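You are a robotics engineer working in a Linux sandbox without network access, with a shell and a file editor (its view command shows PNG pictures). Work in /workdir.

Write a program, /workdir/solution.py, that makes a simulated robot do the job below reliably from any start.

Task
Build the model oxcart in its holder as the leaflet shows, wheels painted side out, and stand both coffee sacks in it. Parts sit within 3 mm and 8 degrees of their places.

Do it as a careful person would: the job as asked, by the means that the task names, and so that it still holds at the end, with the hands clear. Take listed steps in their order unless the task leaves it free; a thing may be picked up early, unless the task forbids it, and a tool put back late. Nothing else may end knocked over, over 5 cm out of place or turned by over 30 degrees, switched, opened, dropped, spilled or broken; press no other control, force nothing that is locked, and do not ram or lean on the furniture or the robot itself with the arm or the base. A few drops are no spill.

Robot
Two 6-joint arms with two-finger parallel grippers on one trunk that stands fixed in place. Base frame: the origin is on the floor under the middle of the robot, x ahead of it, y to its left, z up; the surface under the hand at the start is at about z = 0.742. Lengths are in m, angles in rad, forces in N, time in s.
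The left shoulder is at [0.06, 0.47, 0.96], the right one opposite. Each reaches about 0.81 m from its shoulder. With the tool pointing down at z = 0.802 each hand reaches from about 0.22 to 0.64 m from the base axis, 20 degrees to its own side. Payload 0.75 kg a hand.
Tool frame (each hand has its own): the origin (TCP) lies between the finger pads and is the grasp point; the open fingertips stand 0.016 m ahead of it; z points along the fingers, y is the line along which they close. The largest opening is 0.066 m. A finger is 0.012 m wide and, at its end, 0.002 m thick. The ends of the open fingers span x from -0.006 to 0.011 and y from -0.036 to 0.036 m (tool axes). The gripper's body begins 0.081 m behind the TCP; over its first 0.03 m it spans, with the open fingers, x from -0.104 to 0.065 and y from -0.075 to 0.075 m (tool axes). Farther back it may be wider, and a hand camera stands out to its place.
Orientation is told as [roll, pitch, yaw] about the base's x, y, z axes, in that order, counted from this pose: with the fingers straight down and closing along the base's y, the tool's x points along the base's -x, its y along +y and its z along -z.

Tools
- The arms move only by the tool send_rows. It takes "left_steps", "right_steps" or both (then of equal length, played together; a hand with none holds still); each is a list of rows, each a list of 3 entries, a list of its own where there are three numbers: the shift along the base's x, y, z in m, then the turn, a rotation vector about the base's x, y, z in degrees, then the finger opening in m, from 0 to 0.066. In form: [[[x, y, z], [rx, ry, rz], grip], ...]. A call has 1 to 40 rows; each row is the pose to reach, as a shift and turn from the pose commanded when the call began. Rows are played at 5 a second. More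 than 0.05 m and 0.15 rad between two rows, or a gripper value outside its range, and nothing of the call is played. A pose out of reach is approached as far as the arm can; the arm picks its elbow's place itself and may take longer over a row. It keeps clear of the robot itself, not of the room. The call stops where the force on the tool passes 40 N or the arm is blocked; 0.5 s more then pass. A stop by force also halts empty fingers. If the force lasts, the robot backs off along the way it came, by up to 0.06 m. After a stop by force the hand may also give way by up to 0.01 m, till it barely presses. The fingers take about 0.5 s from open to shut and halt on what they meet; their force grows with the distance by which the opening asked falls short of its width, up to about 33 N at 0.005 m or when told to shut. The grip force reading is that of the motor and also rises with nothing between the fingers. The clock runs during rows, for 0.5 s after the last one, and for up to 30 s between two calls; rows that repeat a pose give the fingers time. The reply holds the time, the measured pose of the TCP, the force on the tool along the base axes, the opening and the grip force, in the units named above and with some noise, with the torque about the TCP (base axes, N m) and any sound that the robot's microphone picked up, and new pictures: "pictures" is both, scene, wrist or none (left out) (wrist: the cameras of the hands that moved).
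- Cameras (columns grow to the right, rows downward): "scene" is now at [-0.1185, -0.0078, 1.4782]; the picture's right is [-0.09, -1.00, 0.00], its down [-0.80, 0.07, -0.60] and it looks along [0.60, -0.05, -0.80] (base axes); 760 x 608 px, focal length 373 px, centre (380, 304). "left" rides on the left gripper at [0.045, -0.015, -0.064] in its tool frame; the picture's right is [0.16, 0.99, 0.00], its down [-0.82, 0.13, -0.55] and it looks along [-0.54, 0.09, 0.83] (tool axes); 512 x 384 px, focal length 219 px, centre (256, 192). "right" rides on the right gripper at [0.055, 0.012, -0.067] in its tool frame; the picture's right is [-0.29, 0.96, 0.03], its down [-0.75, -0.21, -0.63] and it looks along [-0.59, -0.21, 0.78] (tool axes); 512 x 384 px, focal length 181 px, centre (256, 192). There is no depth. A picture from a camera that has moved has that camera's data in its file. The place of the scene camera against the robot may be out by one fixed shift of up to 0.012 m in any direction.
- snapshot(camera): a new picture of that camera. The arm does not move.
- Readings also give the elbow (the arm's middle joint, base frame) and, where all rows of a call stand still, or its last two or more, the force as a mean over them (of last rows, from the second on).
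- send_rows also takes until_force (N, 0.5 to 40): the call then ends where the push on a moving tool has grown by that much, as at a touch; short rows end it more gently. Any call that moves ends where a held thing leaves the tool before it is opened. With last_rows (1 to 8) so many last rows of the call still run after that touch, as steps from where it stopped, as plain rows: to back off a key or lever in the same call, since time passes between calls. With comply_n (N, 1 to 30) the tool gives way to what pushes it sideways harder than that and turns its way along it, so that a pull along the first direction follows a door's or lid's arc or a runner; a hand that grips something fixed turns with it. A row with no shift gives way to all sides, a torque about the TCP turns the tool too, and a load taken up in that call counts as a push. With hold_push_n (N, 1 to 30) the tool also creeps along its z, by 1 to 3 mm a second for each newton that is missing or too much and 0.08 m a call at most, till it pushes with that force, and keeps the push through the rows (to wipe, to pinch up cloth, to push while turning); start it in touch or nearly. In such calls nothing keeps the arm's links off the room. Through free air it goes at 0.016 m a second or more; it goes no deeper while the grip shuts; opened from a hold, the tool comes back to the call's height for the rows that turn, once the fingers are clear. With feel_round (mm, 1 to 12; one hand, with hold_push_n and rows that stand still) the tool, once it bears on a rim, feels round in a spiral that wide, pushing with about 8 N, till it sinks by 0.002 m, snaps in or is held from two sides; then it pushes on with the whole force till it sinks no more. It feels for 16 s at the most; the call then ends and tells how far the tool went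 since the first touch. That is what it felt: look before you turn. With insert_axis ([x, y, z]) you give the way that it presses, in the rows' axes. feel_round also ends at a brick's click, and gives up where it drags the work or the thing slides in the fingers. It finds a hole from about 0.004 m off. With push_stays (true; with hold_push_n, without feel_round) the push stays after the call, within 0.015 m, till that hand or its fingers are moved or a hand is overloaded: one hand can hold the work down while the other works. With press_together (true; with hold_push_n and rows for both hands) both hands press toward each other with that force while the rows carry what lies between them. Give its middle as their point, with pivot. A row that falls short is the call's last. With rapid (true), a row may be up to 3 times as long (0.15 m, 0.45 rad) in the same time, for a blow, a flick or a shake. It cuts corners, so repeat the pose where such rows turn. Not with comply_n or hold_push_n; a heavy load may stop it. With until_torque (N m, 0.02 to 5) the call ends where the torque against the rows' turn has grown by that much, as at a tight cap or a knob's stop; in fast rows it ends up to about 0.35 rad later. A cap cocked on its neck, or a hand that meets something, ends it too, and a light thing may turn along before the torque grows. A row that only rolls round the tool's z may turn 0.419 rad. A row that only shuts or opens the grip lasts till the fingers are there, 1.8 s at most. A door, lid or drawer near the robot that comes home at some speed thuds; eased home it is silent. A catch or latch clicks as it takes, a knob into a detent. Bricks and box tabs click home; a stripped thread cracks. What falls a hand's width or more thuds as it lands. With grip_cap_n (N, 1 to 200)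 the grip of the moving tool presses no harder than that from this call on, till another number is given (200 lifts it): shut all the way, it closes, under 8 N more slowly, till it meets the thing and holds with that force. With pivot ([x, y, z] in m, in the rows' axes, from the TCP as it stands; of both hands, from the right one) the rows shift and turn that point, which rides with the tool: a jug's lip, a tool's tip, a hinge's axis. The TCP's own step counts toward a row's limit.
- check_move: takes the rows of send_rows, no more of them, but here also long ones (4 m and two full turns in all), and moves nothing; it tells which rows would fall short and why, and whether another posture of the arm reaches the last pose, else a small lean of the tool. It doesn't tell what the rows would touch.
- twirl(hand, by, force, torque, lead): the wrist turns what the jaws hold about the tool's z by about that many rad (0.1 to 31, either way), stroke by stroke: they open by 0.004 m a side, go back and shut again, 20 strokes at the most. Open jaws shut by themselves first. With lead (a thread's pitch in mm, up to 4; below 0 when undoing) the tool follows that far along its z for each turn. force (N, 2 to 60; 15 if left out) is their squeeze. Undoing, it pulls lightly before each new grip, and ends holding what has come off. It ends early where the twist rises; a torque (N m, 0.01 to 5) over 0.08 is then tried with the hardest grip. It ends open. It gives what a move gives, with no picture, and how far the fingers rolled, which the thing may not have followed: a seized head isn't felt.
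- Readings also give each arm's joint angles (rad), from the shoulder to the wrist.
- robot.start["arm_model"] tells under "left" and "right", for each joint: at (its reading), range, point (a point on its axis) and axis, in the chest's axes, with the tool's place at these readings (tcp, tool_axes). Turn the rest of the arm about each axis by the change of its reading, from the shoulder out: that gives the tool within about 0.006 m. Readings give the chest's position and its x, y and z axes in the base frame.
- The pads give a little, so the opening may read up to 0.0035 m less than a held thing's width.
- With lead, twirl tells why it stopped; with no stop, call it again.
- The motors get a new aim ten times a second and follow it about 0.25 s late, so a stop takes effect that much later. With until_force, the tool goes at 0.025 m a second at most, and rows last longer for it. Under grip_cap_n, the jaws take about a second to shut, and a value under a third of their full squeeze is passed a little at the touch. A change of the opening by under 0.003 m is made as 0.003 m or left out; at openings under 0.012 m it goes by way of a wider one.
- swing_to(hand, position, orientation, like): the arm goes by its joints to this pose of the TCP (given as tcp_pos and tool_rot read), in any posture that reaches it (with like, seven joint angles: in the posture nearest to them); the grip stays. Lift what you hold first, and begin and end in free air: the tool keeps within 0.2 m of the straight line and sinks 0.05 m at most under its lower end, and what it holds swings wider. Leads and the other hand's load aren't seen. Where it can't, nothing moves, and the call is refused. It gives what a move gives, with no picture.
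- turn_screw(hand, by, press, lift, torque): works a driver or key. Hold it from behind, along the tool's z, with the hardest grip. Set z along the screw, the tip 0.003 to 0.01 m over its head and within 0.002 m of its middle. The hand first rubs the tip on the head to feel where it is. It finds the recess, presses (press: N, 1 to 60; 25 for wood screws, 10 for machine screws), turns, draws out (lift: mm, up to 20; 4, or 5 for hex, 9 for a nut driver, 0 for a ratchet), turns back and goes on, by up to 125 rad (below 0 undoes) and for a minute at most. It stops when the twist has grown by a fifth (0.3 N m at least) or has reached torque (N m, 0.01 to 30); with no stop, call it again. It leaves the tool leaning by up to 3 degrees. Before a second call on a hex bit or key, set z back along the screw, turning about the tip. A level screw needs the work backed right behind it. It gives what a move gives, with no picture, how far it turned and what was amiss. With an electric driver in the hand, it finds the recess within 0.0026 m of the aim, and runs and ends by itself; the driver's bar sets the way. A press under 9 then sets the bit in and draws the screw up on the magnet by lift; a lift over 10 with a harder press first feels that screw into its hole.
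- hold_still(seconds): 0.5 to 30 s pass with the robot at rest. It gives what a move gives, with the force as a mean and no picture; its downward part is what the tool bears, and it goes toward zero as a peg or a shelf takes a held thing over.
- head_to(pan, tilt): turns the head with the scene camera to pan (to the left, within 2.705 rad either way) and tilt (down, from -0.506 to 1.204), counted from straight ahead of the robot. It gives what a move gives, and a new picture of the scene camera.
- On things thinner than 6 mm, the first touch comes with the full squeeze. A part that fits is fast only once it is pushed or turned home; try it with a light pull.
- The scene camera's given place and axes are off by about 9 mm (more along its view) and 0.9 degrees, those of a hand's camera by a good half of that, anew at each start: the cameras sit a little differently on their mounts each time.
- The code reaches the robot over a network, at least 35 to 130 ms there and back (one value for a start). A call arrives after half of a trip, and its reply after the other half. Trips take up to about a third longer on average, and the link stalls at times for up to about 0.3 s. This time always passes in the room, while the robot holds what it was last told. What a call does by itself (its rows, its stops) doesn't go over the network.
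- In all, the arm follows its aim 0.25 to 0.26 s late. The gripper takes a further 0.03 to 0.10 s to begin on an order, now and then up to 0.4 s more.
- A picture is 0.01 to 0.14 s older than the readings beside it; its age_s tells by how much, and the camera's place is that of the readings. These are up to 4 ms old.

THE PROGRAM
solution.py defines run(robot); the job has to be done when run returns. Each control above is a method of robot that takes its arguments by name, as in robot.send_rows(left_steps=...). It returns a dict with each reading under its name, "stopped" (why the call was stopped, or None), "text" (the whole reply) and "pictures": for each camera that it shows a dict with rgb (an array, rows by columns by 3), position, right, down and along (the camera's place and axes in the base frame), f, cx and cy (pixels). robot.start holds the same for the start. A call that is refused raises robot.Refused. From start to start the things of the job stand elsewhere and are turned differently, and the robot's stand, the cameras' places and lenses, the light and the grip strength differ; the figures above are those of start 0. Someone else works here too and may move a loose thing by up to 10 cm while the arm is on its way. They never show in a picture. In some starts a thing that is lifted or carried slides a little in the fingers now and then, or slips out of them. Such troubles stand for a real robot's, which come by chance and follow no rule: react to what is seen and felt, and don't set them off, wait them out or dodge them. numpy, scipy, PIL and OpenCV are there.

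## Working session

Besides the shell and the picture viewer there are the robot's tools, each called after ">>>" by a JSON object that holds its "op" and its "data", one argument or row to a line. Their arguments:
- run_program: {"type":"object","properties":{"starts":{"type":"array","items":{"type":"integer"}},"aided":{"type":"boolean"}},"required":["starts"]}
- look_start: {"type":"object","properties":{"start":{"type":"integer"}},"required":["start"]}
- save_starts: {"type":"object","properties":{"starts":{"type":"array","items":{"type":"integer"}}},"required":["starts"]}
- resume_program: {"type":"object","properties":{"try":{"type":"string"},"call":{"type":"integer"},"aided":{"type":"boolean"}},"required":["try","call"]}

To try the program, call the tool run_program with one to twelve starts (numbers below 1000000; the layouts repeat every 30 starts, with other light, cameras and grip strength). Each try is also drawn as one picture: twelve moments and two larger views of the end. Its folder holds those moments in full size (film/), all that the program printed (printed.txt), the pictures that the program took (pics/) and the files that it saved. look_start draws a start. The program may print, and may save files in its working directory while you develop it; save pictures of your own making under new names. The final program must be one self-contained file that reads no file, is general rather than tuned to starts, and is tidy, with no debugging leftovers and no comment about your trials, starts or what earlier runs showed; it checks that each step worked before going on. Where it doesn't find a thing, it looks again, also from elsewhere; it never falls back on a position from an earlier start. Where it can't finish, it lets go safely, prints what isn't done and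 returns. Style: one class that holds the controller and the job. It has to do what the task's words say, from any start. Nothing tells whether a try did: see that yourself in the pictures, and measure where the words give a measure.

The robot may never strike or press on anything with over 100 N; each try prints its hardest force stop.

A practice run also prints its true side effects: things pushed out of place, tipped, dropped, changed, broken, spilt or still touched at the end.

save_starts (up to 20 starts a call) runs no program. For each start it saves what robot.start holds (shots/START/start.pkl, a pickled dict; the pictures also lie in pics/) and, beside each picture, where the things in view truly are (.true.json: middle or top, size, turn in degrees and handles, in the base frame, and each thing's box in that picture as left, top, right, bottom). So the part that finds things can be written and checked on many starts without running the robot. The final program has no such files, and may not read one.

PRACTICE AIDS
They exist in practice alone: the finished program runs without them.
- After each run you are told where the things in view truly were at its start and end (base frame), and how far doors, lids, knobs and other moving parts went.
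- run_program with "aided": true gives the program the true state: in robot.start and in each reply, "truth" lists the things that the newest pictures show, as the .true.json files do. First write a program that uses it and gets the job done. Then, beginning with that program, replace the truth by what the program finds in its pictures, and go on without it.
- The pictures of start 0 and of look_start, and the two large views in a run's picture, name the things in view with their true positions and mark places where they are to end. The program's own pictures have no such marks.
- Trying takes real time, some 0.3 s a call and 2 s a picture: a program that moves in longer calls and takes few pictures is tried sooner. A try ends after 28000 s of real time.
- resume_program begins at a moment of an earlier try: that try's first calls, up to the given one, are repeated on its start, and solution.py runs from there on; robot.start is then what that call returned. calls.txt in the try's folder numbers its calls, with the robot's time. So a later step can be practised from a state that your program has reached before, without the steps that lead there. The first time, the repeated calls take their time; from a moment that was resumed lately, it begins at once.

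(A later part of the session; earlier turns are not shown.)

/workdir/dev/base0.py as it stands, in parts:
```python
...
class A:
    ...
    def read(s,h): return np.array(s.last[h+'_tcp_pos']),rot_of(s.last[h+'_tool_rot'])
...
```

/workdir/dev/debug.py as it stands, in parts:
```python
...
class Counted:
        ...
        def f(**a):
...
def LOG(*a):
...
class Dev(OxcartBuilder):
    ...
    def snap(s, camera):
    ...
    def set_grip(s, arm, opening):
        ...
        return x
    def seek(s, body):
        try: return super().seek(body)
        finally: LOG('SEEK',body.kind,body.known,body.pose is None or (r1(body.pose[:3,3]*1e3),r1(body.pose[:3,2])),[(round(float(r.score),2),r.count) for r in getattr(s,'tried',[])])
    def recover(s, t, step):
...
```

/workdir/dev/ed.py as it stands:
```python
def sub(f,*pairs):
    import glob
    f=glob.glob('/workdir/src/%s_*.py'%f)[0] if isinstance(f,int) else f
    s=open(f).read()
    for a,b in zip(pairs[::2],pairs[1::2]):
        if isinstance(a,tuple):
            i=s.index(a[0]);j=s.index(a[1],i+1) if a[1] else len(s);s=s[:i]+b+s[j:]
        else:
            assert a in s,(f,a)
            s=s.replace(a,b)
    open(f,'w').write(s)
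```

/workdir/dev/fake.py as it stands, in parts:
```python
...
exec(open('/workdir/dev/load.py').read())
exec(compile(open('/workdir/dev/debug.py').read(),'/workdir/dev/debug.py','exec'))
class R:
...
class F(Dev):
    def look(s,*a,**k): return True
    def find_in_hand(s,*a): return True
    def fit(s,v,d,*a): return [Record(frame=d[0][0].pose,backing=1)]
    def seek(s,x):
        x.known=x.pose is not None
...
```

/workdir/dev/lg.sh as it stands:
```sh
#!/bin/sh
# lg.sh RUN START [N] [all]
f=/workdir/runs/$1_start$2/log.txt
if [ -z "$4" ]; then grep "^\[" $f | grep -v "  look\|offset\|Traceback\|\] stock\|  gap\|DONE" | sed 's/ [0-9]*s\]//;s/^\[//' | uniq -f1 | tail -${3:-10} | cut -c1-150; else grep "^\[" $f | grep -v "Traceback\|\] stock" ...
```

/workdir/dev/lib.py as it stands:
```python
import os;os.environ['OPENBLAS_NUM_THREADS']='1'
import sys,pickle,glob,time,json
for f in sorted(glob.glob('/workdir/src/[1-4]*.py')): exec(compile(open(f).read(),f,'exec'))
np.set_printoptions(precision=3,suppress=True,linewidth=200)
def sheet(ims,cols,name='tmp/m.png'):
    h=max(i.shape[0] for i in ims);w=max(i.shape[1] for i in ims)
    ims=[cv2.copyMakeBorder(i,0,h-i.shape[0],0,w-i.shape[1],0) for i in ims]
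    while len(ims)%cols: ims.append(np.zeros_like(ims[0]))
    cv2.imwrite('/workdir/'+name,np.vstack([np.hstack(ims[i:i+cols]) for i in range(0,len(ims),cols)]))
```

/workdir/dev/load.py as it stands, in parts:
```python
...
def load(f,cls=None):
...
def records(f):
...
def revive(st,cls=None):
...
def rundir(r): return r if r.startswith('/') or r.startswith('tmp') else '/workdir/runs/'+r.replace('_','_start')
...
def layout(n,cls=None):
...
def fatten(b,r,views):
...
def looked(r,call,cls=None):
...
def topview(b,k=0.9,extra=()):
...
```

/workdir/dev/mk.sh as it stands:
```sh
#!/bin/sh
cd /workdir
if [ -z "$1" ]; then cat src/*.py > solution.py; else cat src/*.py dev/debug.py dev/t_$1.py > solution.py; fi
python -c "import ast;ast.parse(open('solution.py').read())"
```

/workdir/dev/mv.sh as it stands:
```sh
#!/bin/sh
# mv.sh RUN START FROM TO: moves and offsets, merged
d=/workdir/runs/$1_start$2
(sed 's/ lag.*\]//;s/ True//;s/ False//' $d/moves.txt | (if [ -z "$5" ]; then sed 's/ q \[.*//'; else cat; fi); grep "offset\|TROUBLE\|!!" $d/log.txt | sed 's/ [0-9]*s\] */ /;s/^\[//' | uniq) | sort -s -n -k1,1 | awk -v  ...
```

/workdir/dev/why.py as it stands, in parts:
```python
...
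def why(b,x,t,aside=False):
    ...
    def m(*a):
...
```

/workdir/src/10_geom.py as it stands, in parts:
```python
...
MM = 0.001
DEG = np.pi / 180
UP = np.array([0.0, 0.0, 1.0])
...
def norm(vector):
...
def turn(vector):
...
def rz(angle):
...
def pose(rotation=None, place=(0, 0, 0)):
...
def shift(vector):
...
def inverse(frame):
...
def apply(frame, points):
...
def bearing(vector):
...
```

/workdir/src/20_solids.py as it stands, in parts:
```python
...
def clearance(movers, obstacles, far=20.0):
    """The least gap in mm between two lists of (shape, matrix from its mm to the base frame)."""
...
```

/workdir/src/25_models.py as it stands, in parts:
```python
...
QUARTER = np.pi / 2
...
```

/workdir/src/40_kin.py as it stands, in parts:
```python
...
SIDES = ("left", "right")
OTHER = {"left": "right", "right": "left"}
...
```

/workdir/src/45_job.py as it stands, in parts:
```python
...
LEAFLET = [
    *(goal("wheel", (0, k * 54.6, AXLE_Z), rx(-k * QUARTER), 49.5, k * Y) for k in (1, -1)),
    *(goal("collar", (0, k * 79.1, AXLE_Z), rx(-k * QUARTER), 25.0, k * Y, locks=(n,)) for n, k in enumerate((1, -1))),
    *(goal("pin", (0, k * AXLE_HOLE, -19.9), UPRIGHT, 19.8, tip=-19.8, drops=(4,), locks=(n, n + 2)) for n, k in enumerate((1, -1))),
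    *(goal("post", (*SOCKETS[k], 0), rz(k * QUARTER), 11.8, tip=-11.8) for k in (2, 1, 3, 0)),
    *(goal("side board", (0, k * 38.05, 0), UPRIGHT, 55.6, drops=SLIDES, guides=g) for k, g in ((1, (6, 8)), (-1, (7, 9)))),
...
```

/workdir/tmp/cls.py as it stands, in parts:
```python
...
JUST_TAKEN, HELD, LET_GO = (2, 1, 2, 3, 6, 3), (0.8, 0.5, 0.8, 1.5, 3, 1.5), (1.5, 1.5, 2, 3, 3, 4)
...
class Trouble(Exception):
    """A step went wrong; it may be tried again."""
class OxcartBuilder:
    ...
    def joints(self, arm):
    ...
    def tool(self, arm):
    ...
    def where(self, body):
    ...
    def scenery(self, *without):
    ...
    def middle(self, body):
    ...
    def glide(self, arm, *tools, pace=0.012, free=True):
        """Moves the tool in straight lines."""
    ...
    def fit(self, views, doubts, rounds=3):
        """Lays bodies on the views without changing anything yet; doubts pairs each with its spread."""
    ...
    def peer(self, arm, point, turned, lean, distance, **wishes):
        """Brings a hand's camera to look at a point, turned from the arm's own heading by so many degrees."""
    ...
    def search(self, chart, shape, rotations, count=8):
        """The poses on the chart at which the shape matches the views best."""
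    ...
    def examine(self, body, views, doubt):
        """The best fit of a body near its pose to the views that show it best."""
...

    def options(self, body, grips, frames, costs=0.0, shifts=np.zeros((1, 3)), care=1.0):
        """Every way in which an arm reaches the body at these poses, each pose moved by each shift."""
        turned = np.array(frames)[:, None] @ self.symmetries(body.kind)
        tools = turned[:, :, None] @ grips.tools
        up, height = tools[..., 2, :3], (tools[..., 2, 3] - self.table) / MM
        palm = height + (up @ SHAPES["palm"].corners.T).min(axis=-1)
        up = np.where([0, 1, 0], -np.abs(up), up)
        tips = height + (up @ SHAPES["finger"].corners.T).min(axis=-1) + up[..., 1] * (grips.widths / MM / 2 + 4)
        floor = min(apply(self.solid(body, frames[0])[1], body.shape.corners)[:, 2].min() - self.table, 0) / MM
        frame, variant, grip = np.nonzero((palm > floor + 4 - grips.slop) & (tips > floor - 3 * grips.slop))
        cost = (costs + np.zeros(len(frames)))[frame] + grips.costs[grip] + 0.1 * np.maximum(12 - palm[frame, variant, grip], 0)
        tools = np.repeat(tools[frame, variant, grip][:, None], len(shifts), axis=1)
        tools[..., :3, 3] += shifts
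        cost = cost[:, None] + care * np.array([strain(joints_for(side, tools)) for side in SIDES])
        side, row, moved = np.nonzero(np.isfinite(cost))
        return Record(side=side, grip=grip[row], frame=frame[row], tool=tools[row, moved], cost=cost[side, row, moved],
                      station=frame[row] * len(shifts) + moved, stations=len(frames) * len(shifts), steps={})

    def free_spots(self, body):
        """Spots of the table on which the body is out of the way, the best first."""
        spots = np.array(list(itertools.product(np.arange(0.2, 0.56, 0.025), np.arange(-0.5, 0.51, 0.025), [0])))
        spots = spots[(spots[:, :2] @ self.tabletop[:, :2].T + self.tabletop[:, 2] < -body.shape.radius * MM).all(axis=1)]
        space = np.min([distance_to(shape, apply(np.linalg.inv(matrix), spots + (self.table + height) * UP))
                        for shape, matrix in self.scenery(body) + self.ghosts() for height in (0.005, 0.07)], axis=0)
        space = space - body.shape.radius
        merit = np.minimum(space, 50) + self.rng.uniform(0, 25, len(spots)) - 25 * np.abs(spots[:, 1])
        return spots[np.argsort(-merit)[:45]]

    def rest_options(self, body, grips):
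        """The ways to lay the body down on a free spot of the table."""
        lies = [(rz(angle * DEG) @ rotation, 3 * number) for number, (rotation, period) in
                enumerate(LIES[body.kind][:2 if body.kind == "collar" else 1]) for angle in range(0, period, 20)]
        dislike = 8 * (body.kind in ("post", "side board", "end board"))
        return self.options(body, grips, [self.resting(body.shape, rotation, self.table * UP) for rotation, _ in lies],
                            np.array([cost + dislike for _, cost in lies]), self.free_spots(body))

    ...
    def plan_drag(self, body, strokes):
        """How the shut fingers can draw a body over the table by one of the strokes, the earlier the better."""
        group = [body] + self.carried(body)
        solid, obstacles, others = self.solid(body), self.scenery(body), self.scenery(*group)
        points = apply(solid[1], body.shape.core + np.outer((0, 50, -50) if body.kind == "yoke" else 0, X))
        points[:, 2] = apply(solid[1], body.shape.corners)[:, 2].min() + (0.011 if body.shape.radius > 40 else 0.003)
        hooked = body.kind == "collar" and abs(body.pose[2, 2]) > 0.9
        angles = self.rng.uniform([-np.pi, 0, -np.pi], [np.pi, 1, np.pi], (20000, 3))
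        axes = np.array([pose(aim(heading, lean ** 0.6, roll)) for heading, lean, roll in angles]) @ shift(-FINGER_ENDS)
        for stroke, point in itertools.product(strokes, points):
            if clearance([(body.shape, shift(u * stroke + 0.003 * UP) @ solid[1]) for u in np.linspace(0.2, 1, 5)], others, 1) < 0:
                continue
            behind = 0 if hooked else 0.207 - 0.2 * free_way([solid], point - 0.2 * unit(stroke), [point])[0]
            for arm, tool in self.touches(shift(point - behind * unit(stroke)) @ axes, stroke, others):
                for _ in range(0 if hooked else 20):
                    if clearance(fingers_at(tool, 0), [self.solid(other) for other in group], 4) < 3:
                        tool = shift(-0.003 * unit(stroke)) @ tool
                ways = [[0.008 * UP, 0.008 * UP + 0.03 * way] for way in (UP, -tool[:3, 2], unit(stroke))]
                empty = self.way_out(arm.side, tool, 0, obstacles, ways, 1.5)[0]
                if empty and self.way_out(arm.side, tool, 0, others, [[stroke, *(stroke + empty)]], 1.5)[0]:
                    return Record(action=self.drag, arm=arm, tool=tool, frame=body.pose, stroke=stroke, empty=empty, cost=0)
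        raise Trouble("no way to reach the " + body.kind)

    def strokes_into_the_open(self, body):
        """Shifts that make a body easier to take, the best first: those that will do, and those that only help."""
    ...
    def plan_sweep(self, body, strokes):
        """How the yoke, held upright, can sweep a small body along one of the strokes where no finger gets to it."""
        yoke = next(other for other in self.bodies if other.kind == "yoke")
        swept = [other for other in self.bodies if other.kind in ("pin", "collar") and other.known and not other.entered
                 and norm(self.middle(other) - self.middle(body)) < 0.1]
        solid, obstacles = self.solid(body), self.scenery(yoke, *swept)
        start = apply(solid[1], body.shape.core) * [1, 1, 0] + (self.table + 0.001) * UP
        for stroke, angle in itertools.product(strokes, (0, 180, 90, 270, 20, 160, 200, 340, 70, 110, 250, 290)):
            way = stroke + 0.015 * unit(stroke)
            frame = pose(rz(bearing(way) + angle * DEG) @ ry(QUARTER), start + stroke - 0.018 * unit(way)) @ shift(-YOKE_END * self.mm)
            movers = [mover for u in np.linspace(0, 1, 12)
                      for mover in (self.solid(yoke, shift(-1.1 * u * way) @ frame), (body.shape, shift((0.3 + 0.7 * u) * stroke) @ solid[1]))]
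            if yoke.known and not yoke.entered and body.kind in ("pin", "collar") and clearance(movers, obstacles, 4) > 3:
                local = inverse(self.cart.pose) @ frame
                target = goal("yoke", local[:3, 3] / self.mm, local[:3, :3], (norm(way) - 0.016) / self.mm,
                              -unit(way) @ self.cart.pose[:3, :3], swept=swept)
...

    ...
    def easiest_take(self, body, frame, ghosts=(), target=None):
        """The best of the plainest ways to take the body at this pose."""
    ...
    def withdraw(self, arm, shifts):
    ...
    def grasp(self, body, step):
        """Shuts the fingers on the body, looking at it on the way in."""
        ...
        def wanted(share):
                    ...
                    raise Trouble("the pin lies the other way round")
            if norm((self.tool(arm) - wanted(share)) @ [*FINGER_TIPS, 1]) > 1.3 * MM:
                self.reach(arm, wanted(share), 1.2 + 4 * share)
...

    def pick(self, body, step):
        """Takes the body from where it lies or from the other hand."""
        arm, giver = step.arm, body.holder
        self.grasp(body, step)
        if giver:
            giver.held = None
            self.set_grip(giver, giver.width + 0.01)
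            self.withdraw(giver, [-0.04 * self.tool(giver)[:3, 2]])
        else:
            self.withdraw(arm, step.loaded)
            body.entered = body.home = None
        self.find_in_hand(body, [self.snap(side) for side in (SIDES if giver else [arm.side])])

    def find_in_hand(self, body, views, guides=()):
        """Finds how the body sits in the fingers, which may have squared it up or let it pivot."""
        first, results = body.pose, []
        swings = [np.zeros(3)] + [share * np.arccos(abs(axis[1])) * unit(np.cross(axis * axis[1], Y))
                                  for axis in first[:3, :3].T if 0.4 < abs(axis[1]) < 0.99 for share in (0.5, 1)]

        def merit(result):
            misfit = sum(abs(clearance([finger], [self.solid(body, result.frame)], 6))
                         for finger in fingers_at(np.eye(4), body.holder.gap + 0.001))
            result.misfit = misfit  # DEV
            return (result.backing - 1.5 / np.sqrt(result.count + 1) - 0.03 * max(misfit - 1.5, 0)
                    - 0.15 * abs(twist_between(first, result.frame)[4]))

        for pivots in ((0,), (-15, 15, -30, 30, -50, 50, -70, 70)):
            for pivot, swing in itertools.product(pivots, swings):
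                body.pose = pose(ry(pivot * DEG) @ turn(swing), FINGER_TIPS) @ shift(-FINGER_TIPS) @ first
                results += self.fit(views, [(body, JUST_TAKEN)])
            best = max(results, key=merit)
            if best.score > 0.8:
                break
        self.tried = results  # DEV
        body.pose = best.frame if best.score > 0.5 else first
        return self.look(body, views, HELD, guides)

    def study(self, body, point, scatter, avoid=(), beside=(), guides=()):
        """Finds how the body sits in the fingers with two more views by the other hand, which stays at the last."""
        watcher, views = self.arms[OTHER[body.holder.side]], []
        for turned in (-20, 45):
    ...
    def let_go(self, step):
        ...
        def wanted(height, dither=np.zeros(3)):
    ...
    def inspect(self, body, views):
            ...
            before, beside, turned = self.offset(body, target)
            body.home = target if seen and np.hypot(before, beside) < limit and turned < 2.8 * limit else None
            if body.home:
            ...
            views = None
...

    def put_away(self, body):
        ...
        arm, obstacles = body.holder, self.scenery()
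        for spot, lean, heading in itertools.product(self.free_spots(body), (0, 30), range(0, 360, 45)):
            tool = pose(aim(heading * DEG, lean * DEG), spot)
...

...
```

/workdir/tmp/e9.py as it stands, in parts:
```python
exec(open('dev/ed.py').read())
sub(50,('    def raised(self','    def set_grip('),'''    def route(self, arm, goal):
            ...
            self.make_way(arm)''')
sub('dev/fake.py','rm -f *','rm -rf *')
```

View /workdir/tmp/m.png

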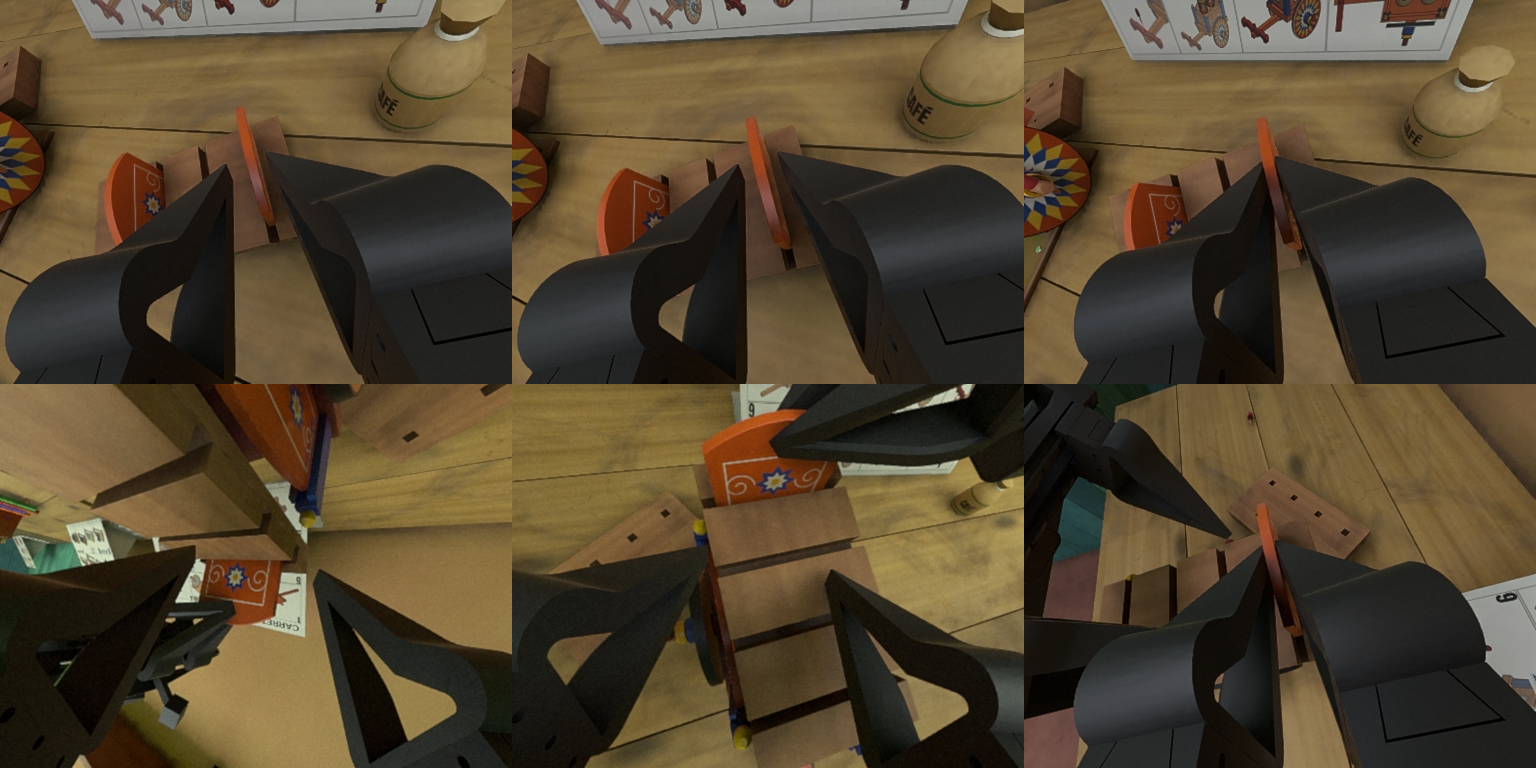

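```bash
cd /workdir && cat > tmp/a.py <<'E'
exec(open('/workdir/dev/load.py').read())
import re
for r in ('025_58','025_61','025_99','025_46','025_42'):
    L=open(rundir(r)+'/log.txt').read().split('\n');calls=[];on=0
    for l in L:
        if 'PLAN' in l: on=1 if re.search(r'(post|board)  p[LR]',l) else 0
        elif on==1 and ' gap ' in l: on=2
        elif on==2 and ' look ' in l: calls.append(int(l[1:].split()[0]));on=0
    out=[]
    for n,st,body,views,*_ in records(rundir(r)+'/looks.pkl'):
        if n in calls:
            b=revive(st);fatten(b,r,views);s=[x for x in b.bodies if x.kind==('block' if body.kind=='post' else 'rack')][0];o=[]
            for h in (0,0.033):
                s.pose=shift(h*UP)@s.pose;f=b.fit(views,[(s,(2,2,2,2,2,2))])[0];o+=[f.score]
            out.append('%s%.2f/%.2f'%(body.kind[0],*o))
    print(r,*out)
E
python tmp/a.py
```

```text
025_58 p0.88/0.49 p0.70/0.50 p0.04/0.00 p0.81/0.43 s0.67/0.30 s0.59/0.52 e0.45/0.56
025_61 p0.97/0.59 p0.94/0.51 p0.99/0.55 p0.93/0.83 s0.89/0.37 s0.92/0.53 e0.94/0.20 e0.93/0.76
025_99 p0.97/0.34 p0.96/0.75 p0.00/0.00 p1.00/0.49 p1.00/0.25 s0.86/0.31 s0.89/0.36 e0.91/0.49 e0.92/0.67
025_46 p0.93/0.56 p1.00/0.00 p0.93/0.52 p1.00/0.00 p0.99/0.59 p0.99/0.27 s0.91/0.64 s0.93/0.46 e0.95/0.57 e0.90/0.64
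025_42 p0.86/0.87 p0.81/0.78 p0.94/0.17 p0.91/0.44 s0.73/0.22 s0.63/0.21 e0.86/0.27 e0.78/0.76
```

```bash
cd /workdir && grep -h " \(end\|sid\|pos\) 0.008 False go \[-\?0.0, -\?0.0, 35.0\]" runs/02[345]_*/moves.txt | sed 's/.*err \[\([^]]*\)\].*/\1/' | awk -F, '{print $3}' | sort -n | tr -d '\n' | cut -c1-500; echo; grep -h "^1168 " runs/025_start58/moves.txt
```

```text
 -7.0 -6.5 -5.4 -5.3 -5.1 -5.0 -4.7 -4.7 -4.7 -4.6 -4.1 -4.1 -4.1 -3.9 -3.8 -3.8 -3.5 -3.5 -3.4 -3.4 -3.3 -3.3 -3.2 -3.2 -3.2 -3.1 -3.1 -2.9 -2.9 -2.9 -2.9 -2.8 -2.7 -2.7 -2.6 -2.6 -2.6 -2.6 -2.6 -2.5 -2.5 -2.5 -2.5 -2.5 -2.4 -2.4 -2.4 -2.4 -2.4 -2.4 -2.4 -2.4 -2.3 -2.3 -2.3 -2.3 -2.2 -2.2 -2.2 -2.1 -2.1 -2.1 -2.0 -2.0 -2.0 -2.0 -1.9 -1.9 -1.9 -1.9 -1.9 -1.9 -1.8 -1.7 -1.6 -1.6 -1.6 -1.5 -1.5 -1.5 -1.5 -1.4 -1.3 -1.3 -1.3 -1.3 -1.2 -1.2 -1.2 -1.1 -1.0 -1.0 -1.0 -1.0 -1.0 -0.9 -0.9 -0.9 -0.9 -0.8

1168 r end 0.008 False go [0.0, -0.0, 35.0] err [-2.4, -0.5, -4.6] q [-2.2, 8.1, 5.0, -0.6, 4.7, -9.5] lag [-0.5, -30.3, -9.4, -3.2, -6.7, 17.1] 101001
```

```bash
cd /workdir && cat > tmp/a.py <<'E'
import glob,re,numpy as np
R=[]
for f in glob.glob('runs/02[2345]_*/moves.txt'):
    for l in open(f):
        if re.search(r' (end|sid|pos) 0.008 False go \[-?0.0, -?0.0, 35.0\]',l):
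            a=[np.array(eval(x)) for x in re.findall(r'\[[^]]*\]',l)];R.append((np.linalg.norm(a[2][3:]).round(1),f[5:8]+'_'+f.split('start')[1].split('/')[0],*l.split()[:3],a[1][2],a[2][3:].tolist(),a[3][3:].tolist()))
R.sort(reverse=True);print(len(R),np.percentile([r[0] for r in R],[50,75,90]))
for r in R[:8]: print(*r)
E
python tmp/a.py
```

```text
149 [ 7.8 10.7 15.3]
34.7 022_37 1412 l pos 5.9 [4.3, 34.4, 2.1] [-3.7, -46.9, 5.1]
25.8 022_35 947 r end -1.8 [-15.7, -8.9, 18.5] [17.8, 8.7, -20.7]
22.1 024_77 709 r end -1.5 [-16.7, 4.5, 13.7] [16.8, -3.1, -13.6]
19.9 025_42 730 r end -3.5 [16.7, 0.2, -10.8] [-10.4, 0.1, 3.3]
19.4 025_45 652 r sid -2.0 [-13.8, 7.0, 11.7] [12.2, -9.7, -9.2]
18.8 024_71 488 l pos -2.6 [-13.7, -0.9, 12.9] [12.3, 1.0, -10.7]
18.5 024_71 601 l pos -2.2 [-13.8, 5.2, 11.2] [13.4, -3.5, -10.3]
18.0 022_37 1327 l pos 0.6 [-0.1, 12.8, -12.6] [2.5, -25.3, 23.1]
```

```bash
cd /workdir && dev/lg.sh 025 99 679 690 | cut -c1-150 | head -6; dev/mv.sh 025 99 679 686 q | cut -c1-170; dev/lg.sh 025 99 789 797 | cut -c1-150; dev/mv.sh 025 99 789 797 q| grep " r " | cut -c1-170; dev/lg.sh 025 58 912 925 | cut -c1-150;cat > tmp/a.py <<'E'
exec(open('/workdir/dev/load.py').read())
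for r,c in (('025_99',686),('025_99',797),('025_58',919)):
    b,x,*_=looked(r,c);print([b.joints(a) for a in b.arms.values()])
E
python tmp/a.py
```

```text
679 look post 0.99/0.46 lP103:0.7 lC0:0.0 d [-0.0 -0.0 -0.0 0.0 -0.0 0.0] w [-0.0 -0.1 0.0]
679 PLAN 8 post  fL25 [558.6 322.8 795.5]
686 look post 1.08/0.42 rP226:0.8 rC248:0.9 rP109:0.9 rC231:0.8 lP121:0.6 lC176:0.9 d [-0.5 -0.0 0.5 0.1 -0.1 0.0] w [-0.3 1.3 -2.4]
686 offset [26.4 5.0 4.3]
686 TROUBLE out of reach
687 gap 15.6 of 16.24
680 l pos go [-74.2 -339.8 49.8] err [-1.7 -0.7 1.2] q [-4.9 -19.2 33.8 6.0 -23.0 -0.8] 010000
681 r - go [132.4 414.2 -251.1] err [-0.1 -1.4 -0.8] q [-1.2 -1.1 1.5 -8.7 -1.4 -0.7] 110101
684 r - go [-54.0 60.6 -14.7] err [-0.7 2.0 1.6] q [-0.2 -5.6 -2.1 5.6 -12.7 -5.5] 110011
686 offset [26.4 5.0 4.3]
686 TROUBLE out of reach
789 look side 0.85/0.47 rS195:0.8 rC34:0.4 d [-0.2 0.0 -0.2 0.1 -0.5 -0.1] w [0.4 0.3 0.6]
789 PLAN 10 side board  fR25 [553.1 -355.0 774.7]
797 look side 0.82/0.59 lP174:0.5 lC181:0.8 rS184:0.9 rP74:0.4 rP0:0.0 rC38:0.8 d [-0.4 -0.1 0.2 -0.0 0.1 0.1] w [-1.6 -0.7 -1.9]
797 offset [72.4 1.4 4.9]
797 TROUBLE out of reach
791 r sid go [-5.5 343.1 116.2] err [0.3 0.9 2.0] q [-0.7 -3.4 0.4 4.0 -4.7 -5.7] 110000
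912 offset [1.3 0.7 0.5]
912 offset [1.3 0.7 0.5]
912 look post 1.08/0.46 rP167:0.8 rC121:0.8 lP277:0.7 lC139:0.8 d [0.1 0.1 -0.5 -0.1 -0.0 -0.3] w [0.1 0.1 -0.5]
912 offset [0.9 0.4 0.6]
912 DONE post
912 PLAN 8 post  pL-66!11>fL-66 [676.3 25.4 774.8]
916 look post 1.11/0.42 lP257:0.8 lC137:0.6 d [-0.4 0.8 0.1 0.3 0.0 1.9] w [-0.4 0.8 0.1]
918 look post 1.02/0.38 lP257:0.8 lC122:0.6 lP291:0.7 lC146:0.5 d [0.0 -0.6 0.1 -0.2 0.2 -1.1] w [0.0 -0.6 0.1]
921 look post 0.92/0.35 lP169:0.7 lC122:0.5 lP292:0.7 lC147:0.6 lP266:0.6 lC101:0.5 d [-1.2 3.1 -0.2 0.7 0.2 9.5] w [-1.2 3.1 -0.2]
921 TROUBLE out of reach
922 PLAN 8 post  pL55!3>fL55 [674.7 28.6 774.7]
925 look post 1.11/0.48 lP119:0.8 lC67:0.8 d [1.2 -2.1 -0.2 -0.3 -0.1 -6.3] w [1.2 -2.1 -0.2]
[array([-0.77,  0.97,  0.59, -0.3 ,  1.24, -2.4 ]), array([ 1.13,  0.67,  1.78, -1.84,  0.76, -1.66])]
[array([-0.59,  0.65,  1.58, -1.83,  0.51, -0.12]), array([ 0.88,  0.89,  0.61, -0.31,  1.33, -2.33])]
[array([-0.53,  1.18,  0.78, -1.42,  0.35,  1.58]), array([-0.14, -0.46,  1.91, -0.  ,  1.4 ,  0.  ])]
```

```bash
cd /workdir && dev/lg.sh 025 99 1126 1206 | sed 's/ [lr]C[0-9:.]*//g;s/ w \[.*//' | cut -c1-110 | awk '/offset/{printf "%s%s %s %s ",$1,$3,$4,$5;next}{print}' | cut -c1-190; dev/lg.sh 025 61 1055 1075 | sed 's/ [lr]C[0-9:.]*//g;s/ w \[.*//' | awk '/offset/{printf "%s%s %s %s ",$1,$3,$4,$5;next}{print}' | cut -c1-190
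```

```text
1126 look pin 0.66/0.38 rP28:0.5 rY202:0.9 lP64:0.8 lY349:0.9 d [-1.3 0.2 2.0 -0.2 -0.1 0.7]
1129 look pin 0.70/0.40 lP63:0.7 lY374:0.9 rP39:0.7 rY193:0.9 d [-0.3 0.1 0.5 0.1 -1.6 0.2]
1130[14.4 2.6 0.3] 1132 look pin 0.69/0.38 lP46:0.7 lY355:0.9 rP29:0.7 rY179:0.9 d [-0.3 0.1 0.4 0.0 -1.6 0.2]
1132[14.2 1.8 1.3] 1132[14.2 1.8 1.3] 1133[8.2 0.8 0.3] 1134[1.2 0.6 0.6] 1134[1.2 0.6 0.6] 1136 look pin 0.79/0.43 lP15:0.9 lY349:0.9 rP25:0.7 rY182:0.9 d [-0.3 0.0 0.5 -0.2 -1.3 0.5]
1136[1.3 0.9 1.2] 1141[1.3 1.0 1.3] 1141[1.3 1.0 1.3] 1141 look pin 0.66/0.31 rP36:0.4 lP52:0.9 d [0.6 -0.1 0.1 0.0 -0.0 0.6]
1141[1.3 1.7 1.0] 1156 look pin 0.60/0.27 lP41:0.5 lP41:0.8 rP52:0.4 d [0.5 -0.9 -1.1 1.6 -0.3 1.4]
1156[1.2 2.4 1.4] 1156 TROUBLE the pin isn't in its place
1156 FAILED pin
1170 look pin 0.69/0.34 rP40:0.8 rP32:0.6 rP27:0.3 d [-0.2 -0.7 -1.0 -0.6 1.1 -0.0]
1170 SEEK pin True ([366.9 -77.3 813.4] [0.0 -0.0 1.0]) [(0.65 135) (0.65 137) (0.56 147) (0.73 138) (0.57 141
1170 REVIEW
1184[0.5 1.0 0.3] 1184[0.5 1.0 0.3] 1184 look yoke 0.92/0.56 lY334:1.0 rY363:0.9 rY381:0.9 d [0.2 -1.7 1.0 -0.4 -0.0 0.0]
1184[0.3 1.1 1.4] 1184[0.3 1.6 0.8] 1184 PLAN 15 pin  pR1>fR0 [366.9 -77.3 813.4]
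1187 look pin 0.60/0.25 rP50:0.6 d [0.2 1.7 0.6 -0.3 -0.1 0.3]
1189 look pin 0.54/0.22 rP50:0.6 rP57:0.5 d [0.1 -0.1 0.1 0.0 0.1 -0.2]
1192 look pin 0.57/0.23 rP50:0.6 rP56:0.5 rP55:0.6 d [0.1 -1.6 0.9 -0.1 0.5 -12.8]
1196 gap 10.8 of 11.72
1198 look pin 0.60/0.30 rP33:0.6 d [0.0 0.0 -0.1 0.1 -0.0 -0.1]
1198 PLAN 15 pin  fR1 [366.7 -77.9 850.8]
1204 look pin 0.45/0.22 lP44:0.6 lY311:1.0 rP30:0.3 rY134:0.9 d [0.0 0.0 0.0 0.0 0.0 0.0]
1204[33.2 1.0 1.6] 1204 TROUBLE the pin doesn't show in the hand
1205 gap 10.8 of 11.72
1068 look sack 0.91/0.62 rS91:0.9 lS89:0.9 lS132:0.9 d [0.2 -0.1 -0.4 0.1 0.0 -2.0]
1068[1.0 2.6 0.3] 1068 TROUBLE the sack isn't in its place
1068[1.0 2.6 0.3] 1068 PLAN 17 sack  pL11>fL11 [436.9 34.7 812.3]
1072 look sack 0.96/0.63 lS139:1.0 d [0.6 -0.5 0.6 -0.4 -0.6 1.5]
1074 look sack 0.94/0.63 lS138:1.0 lS143:0.9 d [-0.0 -0.0 0.0 0.0 0.1 0.8]
```

```bash
cd /workdir && cat > tmp/e.py <<'E'
exec(open('dev/ed.py').read())
sub(70,'costs=0.0, shifts=np.zeros((1, 3)), care=1.0):','costs=0.0, shifts=np.zeros((1, 3)), shift_costs=0.0, care=1.0):',
'cost = cost[:, None] + care *','cost = cost[:, None] + shift_costs + care *',
'on which the body is out of the way, the best first.','on which the body is out of the way, the best first, and a cost for how tight each is.',
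('        space = space - body.shape.radius','    def rest_options('),'''        space = space - body.shape.radius
        costs = (np.maximum(50 - space, 0) + self.rng.uniform(0, 20, len(spots))) / 25 + np.abs(spots[:, 1])
        order = np.array([index for index in np.argsort(costs) if space[index] > 5])
        cells = (spots[order, :2] + MM) // np.where(np.abs(spots[order, 1:2]) < 0.15, 0.05, 0.1) @ [1, 100]
        order = order[np.sort(np.unique(cells + 0.5 * (np.abs(spots[order, 1]) < 0.15), return_index=True)[1])]
        return spots[order], costs[order] - costs.min()

''','for _, cost in lies]), self.free_spots(body))','for _, cost in lies]), *self.free_spots(body))',
'(0.011 if body.shape.radius > 40 else 0.003)\n        hooked = body.kind == "collar" and abs(body.pose[2, 2]) > 0.9\n        angles = self.rng.uniform([-np.pi, 0, -np.pi]',
'(0.011 if body.shape.radius > 40 else 0.003)\n        hooked = body.kind == "collar" and abs(body.pose[2, 2]) > 0.9\n        points[:, 2] += 0.002 * hooked\n        angles = self.rng.uniform([-np.pi, 0.35 * hooked, -np.pi]')
sub(75,'itertools.product(self.free_spots(body), (0, 30)','itertools.product(self.free_spots(body)[0], (0, 30)',
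'''            if norm((self.tool(arm) - wanted(share))''','''            if body.stocked:
                body.pose = pose(rz(bearing(body.pose[:, 0])), apply(body.pose, 0.015 * Z)) @ shift(-0.015 * Z)
            if norm((self.tool(arm) - wanted(share))''',
('    def pick(','    def find_in_hand('),'''    def pick(self, body, step):
        """Takes the body from where it lies or from the other hand."""
        arm, giver, stand = step.arm, body.holder, body.stocked
        self.grasp(body, step)
        if giver:
            giver.held = None
            self.set_grip(giver, giver.width + 0.01)
            self.withdraw(giver, [-0.04 * self.tool(giver)[:3, 2]])
        elif stand:
            self.draw_out(body, stand, step)
        else:
            self.withdraw(arm, step.loaded)
            body.entered = body.home = None
        self.find_in_hand(body, [self.snap(side) for side in (SIDES if giver else [arm.side])])

    def has_risen(self, stand, arm, motion):
        """Whether the stand has made the arm's motion, too; in doubt the other hand looks as well."""
        resting, views, watcher = stand.pose, [self.snap(arm.side), self.snap("scene")], self.arms[OTHER[arm.side]]
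        for closely in (False, True):
            if closely:
                with contextlib.suppress(Trouble):
                    self.peer(watcher, self.middle(stand), 20, 60, 0.25, margin=40, subjects=[stand])
                    views.append(self.snap(watcher.side))
            scores = []
            for stand.pose in (motion @ resting, resting):
                scores.append(self.fit(views, [(stand, LET_GO)])[0].score)
            self.tried = scores  # DEV
            if abs(scores[0] - scores[1]) > 0.1:
                break
        return scores[0] > scores[1]

    def draw_out(self, body, stand, step):
        """Lifts a body from its stand; if that comes along, it is set down again and the body is worked loose."""
        arm, foot = step.arm, shift(self.where(body)[:3, 3])
        start = self.tool(arm)
        for sway in (3, 5, 0):
            self.glide(arm, shift(step.loaded[0]) @ start, pace=0.005, free=False)
            if not self.has_risen(stand, arm, self.tool(arm) @ inverse(start)):
                return
            self.glide(arm, start, *(shift(0.0008 * k * UP) @ foot @ pose(turn(rz(k * QUARTER) @ X * sway * DEG)) @ inverse(foot) @ start
                                     for k in range(20 * bool(sway))), pace=0.003, free=False)
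        self.let_go(step)
        body.stocked, body.known = stand, False
        raise Trouble(f"the {body.kind} sticks in the {stand.kind}")

''',
'if seen and np.hypot(before, beside) < limit and','if seen and np.hypot(before, beside * min(2 / target.leeway, 1)) < limit and')
sub('dev/debug.py','''    def seek(s, body):''','''    def has_risen(s, *a):
        n=ROBOT.n;x=super().has_risen(*a);LOG('TROUBLE risen' if x else '  risen',np.array(s.tried),ROBOT.n-n);s.tried=[];return x
    def seek(s, body):''',"for r in getattr(s,'tried',[])]","for r in getattr(s,'tried',[]) if hasattr(r,'score')]")
sub('dev/fake.py',"    def find_in_hand(s,*a): return True","    def find_in_hand(s,*a): return True\n    def has_risen(s,*a): return False\n    def examine(s,b,*a): return Record(frame=b.pose)")
E
python tmp/e.py && dev/mk.sh job && (timeout 560 python dev/fake.py 0 3 5 7 9 11 > tmp/f1.txt 2>&1 & timeout 560 python dev/fake.py 23 28 16 8 15 13 > tmp/f2.txt 2>&1; wait; cat tmp/f1.txt tmp/f2.txt | sed 's/co co pi pi po po po po si si en en yo pi sa sa/OK/' | cut -c1-300)
```

```text
0 []: co~ pi~ wh wh OK 412 1171 58
3 []: co~ pi~ pi~ wh wh OK 428 1203 72
5 []: pi~ pi~ wh wh OK 412 1188 75
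7 []: co~ co~ pi~ wh wh OK 510 1449 135
9 []: co~ pi~ wh wh OK 478 1392 86
11 []: pi~ wh wh OK 438 1246 68
23 []: (sweep)yo yo~ co~ pi~ pi~ pi~ wh wh OK 460 1283 79
28 []: co~ co~ wh (drag)wh OK 456 1332 102
16 []: co~ pi~ wh (drag)wh OK 447 1259 85
8 []: Traceback (most recent call last):
  File "/workdir/dev/fake.py", line 35, in <module>
    try: B.clear_the_site();B.build()
         ~~~~~~~~~~~~~~~~^^
  File "/workdir/tmp/cls.py", line 1541, in clear_the_site
    self.set_aside(body)
    ~~~~~~~~~~~~~~^^^^^^
  File "/workdir/tmp/cls.py", line 1512, in set_aside
    if not self.bring(body, target, aside=True):
           ~~~~~~~~~~^^^^^^^^^^^^^^^^^^^^^^^^^^
  File "/workdir/dev/debug.py", line 81, in bring
    t=getattr(s,'troubles',0);ok=super().bring(body,target,aside);t=getattr(s,'troubles',0)-t
                                 ~~~~~~~~~~~~~^^^^^^^^^^^^^^^^^^^
  File "/workdir/tmp/cls.py", line 1498, in bring
    handled, step = self.next_step(body, target, aside)
                    ~~~~~~~~~~~~~~^^^^^^^^^^^^^^^^^^^^^
  File "/workdir/tmp/cls.py", line 1475, in next_step
    return body, self.plan(body, target, aside)[0]
                 ~~~~~~~~~^^^^^^^^^^^^^^^^^^^^^
  File "/workdir/dev/debug.py", line 60, in plan
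    c=super().plan(body,target,aside);LOG('PLAN',([i for i,g in enumerate(LEAFLET) if g is target]+[-1])[0],body.kind,'aside'*aside,show(c),r1(s.where(body)[:3,3]*1e3));return c
  File "/workdir/tmp/cls.py", line 887, in plan
    choices = self.choices(body, target)
  File "/workdir/tmp/cls.py", line 856, in choices
    lay = self.rest_options(body, grips)
  File "/workdir/tmp/cls.py", line 767, in rest_options
    np.array([cost + dislike for _, cost in lies]), *self.free_spots(body))
                                                     ~~~~~~~~~~~~~~~^^^^^^
  File "/workdir/tmp/cls.py", line 757, in free_spots
    cells = (spots[order, :2] + MM) // np.where(np.abs(spots[order, 1:2]) < 0.15, 0.05, 0.1) @ [1, 100]
             ~~~~~^^^^^^^^^^^
IndexError: arrays used as indices must be of integer (or boolean) type
```

```bash
cd /workdir && cat > tmp/e.py <<'E'
exec(open('dev/ed.py').read())
sub(70,"        order = np.array([index for index in np.argsort(costs) if space[index] > 5])\n","        order = np.array([index for index in np.argsort(costs) if space[index] > 5], int)\n",
"costs[order] - costs.min()","costs[order] - costs.min(initial=9)")
E
python tmp/e.py; cat > tmp/a.py <<'E'
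exec(open('/workdir/dev/load.py').read())
b=layout(8);print(b.table,len(b.tabletop),[(x.kind[:4],*(x.pose[:3,3]*1e3).astype(int)) for x in b.bodies if x.kind in('leaflet','cart','collar','base plate')],[x.size for x in b.bodies[:3]])
print([len(b.free_spots(x)[0]) for x in b.bodies[-10:]])
E
python tmp/a.py; tail -3 tmp/fake/8/log.txt
```

```text
0.7422211802016708 30 [('base', 0, 0, 0), ('cart', 440, -74, 822), ('leaf', 615, -427, 742), ('coll', 356, -124, 741), ('coll', 208, -103, 742)] [1, None, 0.941896812580775]
[5, 8, 0, 19, 18, 44, 44, 40, 39, 39]tail: cannot open 'tmp/fake/8/log.txt' for reading: No such file or directory
```

```bash
cd /workdir && cat > tmp/e.py <<'E'
exec(open('dev/ed.py').read())
sub(70,"        space = space - body.shape.radius\n","","np.maximum(50 - space, 0)","np.maximum(50 + body.shape.radius - space, 0)","if space[index] > 5], int)","if space[index] > 10 + np.median(body.shape.half)], int)")
E
python tmp/e.py; dev/mk.sh job;  (timeout 560 python dev/fake.py 8 15 13 17 18 19 > tmp/f1.txt 2>&1 & timeout 560 python dev/fake.py 20 21 22 24 25 26 > tmp/f2.txt 2>&1; wait; cat tmp/f1.txt tmp/f2.txt | sed 's/co co pi pi po po po po si si en en yo pi sa sa/OK/' | cut -c1-200|tail -20)
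```

```text
8 []: (drag)yo~ co~ wh wh OK 433 1210 128
15 []: co~ pi~ pi~ pi~ wh (drag)wh OK 416 1145 84
13 []: co~ pi~ wh wh OK 447 1264 62
17 []: wh wh OK 423 1206 54
18 []: co~ pi~ wh wh OK 421 1189 87
19 []: co~ (sweep)yo yo~ pi~ wh wh OK 436 1232 82
20 []: co~ (drag)co~ pi~ pi~ wh wh OK 442 1235 113
21 []: co~ pi~ wh wh OK 430 1169 65
22 []: (sweep)yo yo~ co~ pi~*** FAILED pi~*** FAILED wh wh co co pi pi po po po po si si en en yo too many troubles353 981 198
24 []: co~ co~ pi~ pi~ wh wh OK 446 1280 88
```

```bash
cd /workdir && grep "PLAN\|DRAG\|TROUB" tmp/fake/22/log.txt | head -9 | cut -c1-110; cat > tmp/a.py <<'E'
__name__='x';exec(open('/workdir/dev/why.py').read())
ims=[]
for n,k in ((22,'pin'),(8,'yoke')):
    b=layout(n);im=topview(b,1.0)[40:640,150:850];ims.append(im)
    for x in b.bodies:
        if x.kind==k:
            print(x.pose[:3,3]*1e3,b.easiest_take(x,x.pose).cost)
            if n==8: why(b,x,LEAFLET[14],True)
            elif np.isinf(b.easiest_take(x,x.pose).cost): g,f=b.strokes_into_the_open(x);print(len(g),len(f),b.tried[1],b.tried[0].max())
cv2.imwrite('tmp/m.png',np.hstack(ims))
E
python tmp/a.py
```

```text
[2 9s] DRAG sweep collar [621.3, 36.3, 740.8] [-77.5, 74.0, -0.0]
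[2 9s] PLAN -1 yoke  pL-44>sL49 [385.7, 449.7, 740.3]
[8 22s] PLAN -1 yoke  sL49 [385.6, 449.7, 775.3]
[13 44s] PLAN 14 yoke aside lL-44>pL0>fL0 [565.5, 83.1, 839.4]
[19 59s] PLAN 2 collar aside pL11>lL11>pL44>fL-48 [537.8, 106.4, 740.8]
[25 71s] PLAN 2 collar aside lL11>pL-55>fL38 [537.8, 106.3, 775.9]
[31 84s] TROUBLE no way to reach the pin
[31 84s] TROUBLE no way to reach the pin
[31 84s] TROUBLE no way to reach the pin
[384.33 205.89 746.06] 0.0
[639.64 311.35 746.2 ] 0.32523541468604755
[538.5   74.2  746.42] 7.886010802880675
[539.42 -25.42 741.88] inf
758 634 [('r', 64, 0.4), ('r', 38, 0.4), ('l', 38, 0.4), ('r', 65, 0.4), ('l', 39, 0.4), ('r', 39, 0.4)]
no way to bring the yoke
{('pick', False): 130} 3
```

View /workdir/tmp/m.png

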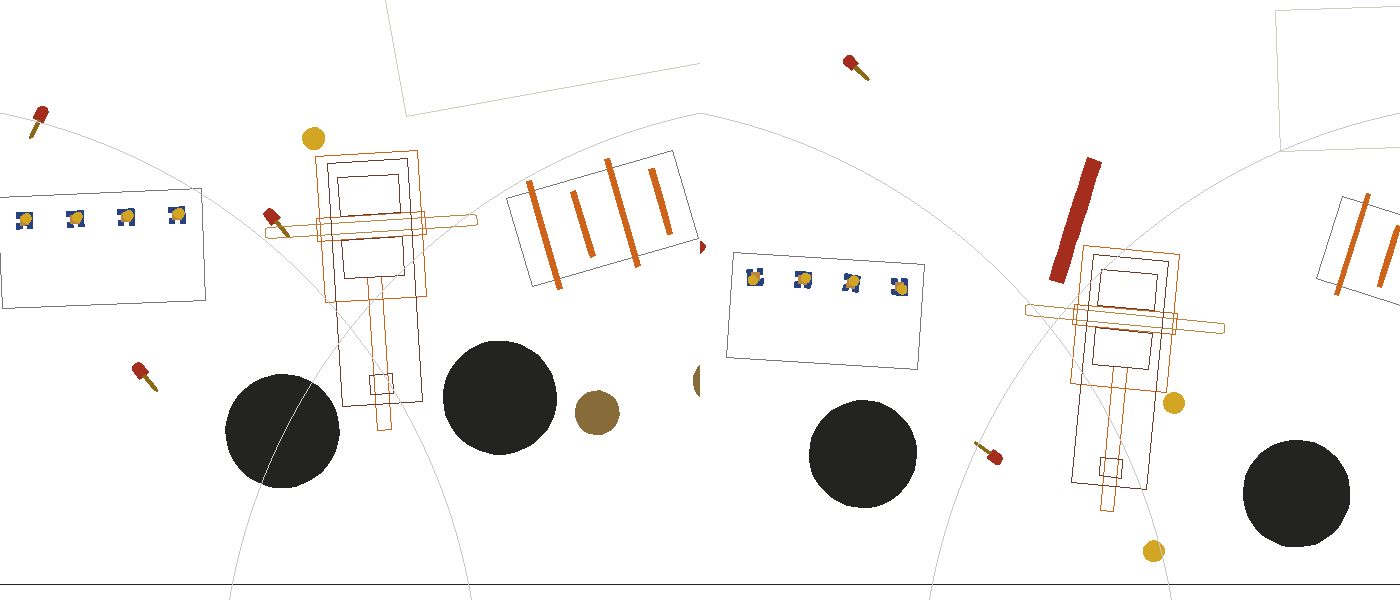

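```bash
cd /workdir && cat > tmp/e.py <<'E'
exec(open('dev/ed.py').read())
sub(70,('''        swept = [other for other in self.bodies if other.kind in ("pin", "collar")''',"        start = apply("),
'''        small = [other for other in self.bodies if other.kind in ("pin", "collar") and other.known and not other.entered]
        solid, obstacles = self.solid(body), self.scenery(yoke, *small)
''','''                local = inverse(self.cart.pose) @ frame
''','''                local, swept = inverse(self.cart.pose) @ frame, [other for other in small if clearance(movers, [self.solid(other)]) < 2]
''')
E
python tmp/e.py; dev/mk.sh job;  (timeout 560 python dev/fake.py 22 27 29 > tmp/f1.txt 2>&1 & timeout 560 python dev/fake.py 25 26 10 14 > tmp/f2.txt 2>&1; wait; cat tmp/f1.txt tmp/f2.txt | sed 's/co co pi pi po po po po si si en en yo pi sa sa/OK/' | cut -c1-200|tail -20); rm -rf src_bak5; cp -r src src_bak5
```

```text
22 []: (sweep)yo yo~ co~ pi~*** FAILED pi~*** FAILED wh wh co co pi pi po po po po si si en en yo too many troubles353 981 196
27 []: pi~ wh wh OK 433 1221 65
29 []: (drag)co~ co~ pi~ (drag)wh wh OK 441 1263 93
25 []: (drag)co~ pi~ pi~ wh wh OK 445 1228 106
26 []: pi~ wh wh OK 439 1272 60
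10 []: co~ co~ wh wh OK 408 1130 108
14 []: co~ pi~ wh wh OK 420 1199 76
```

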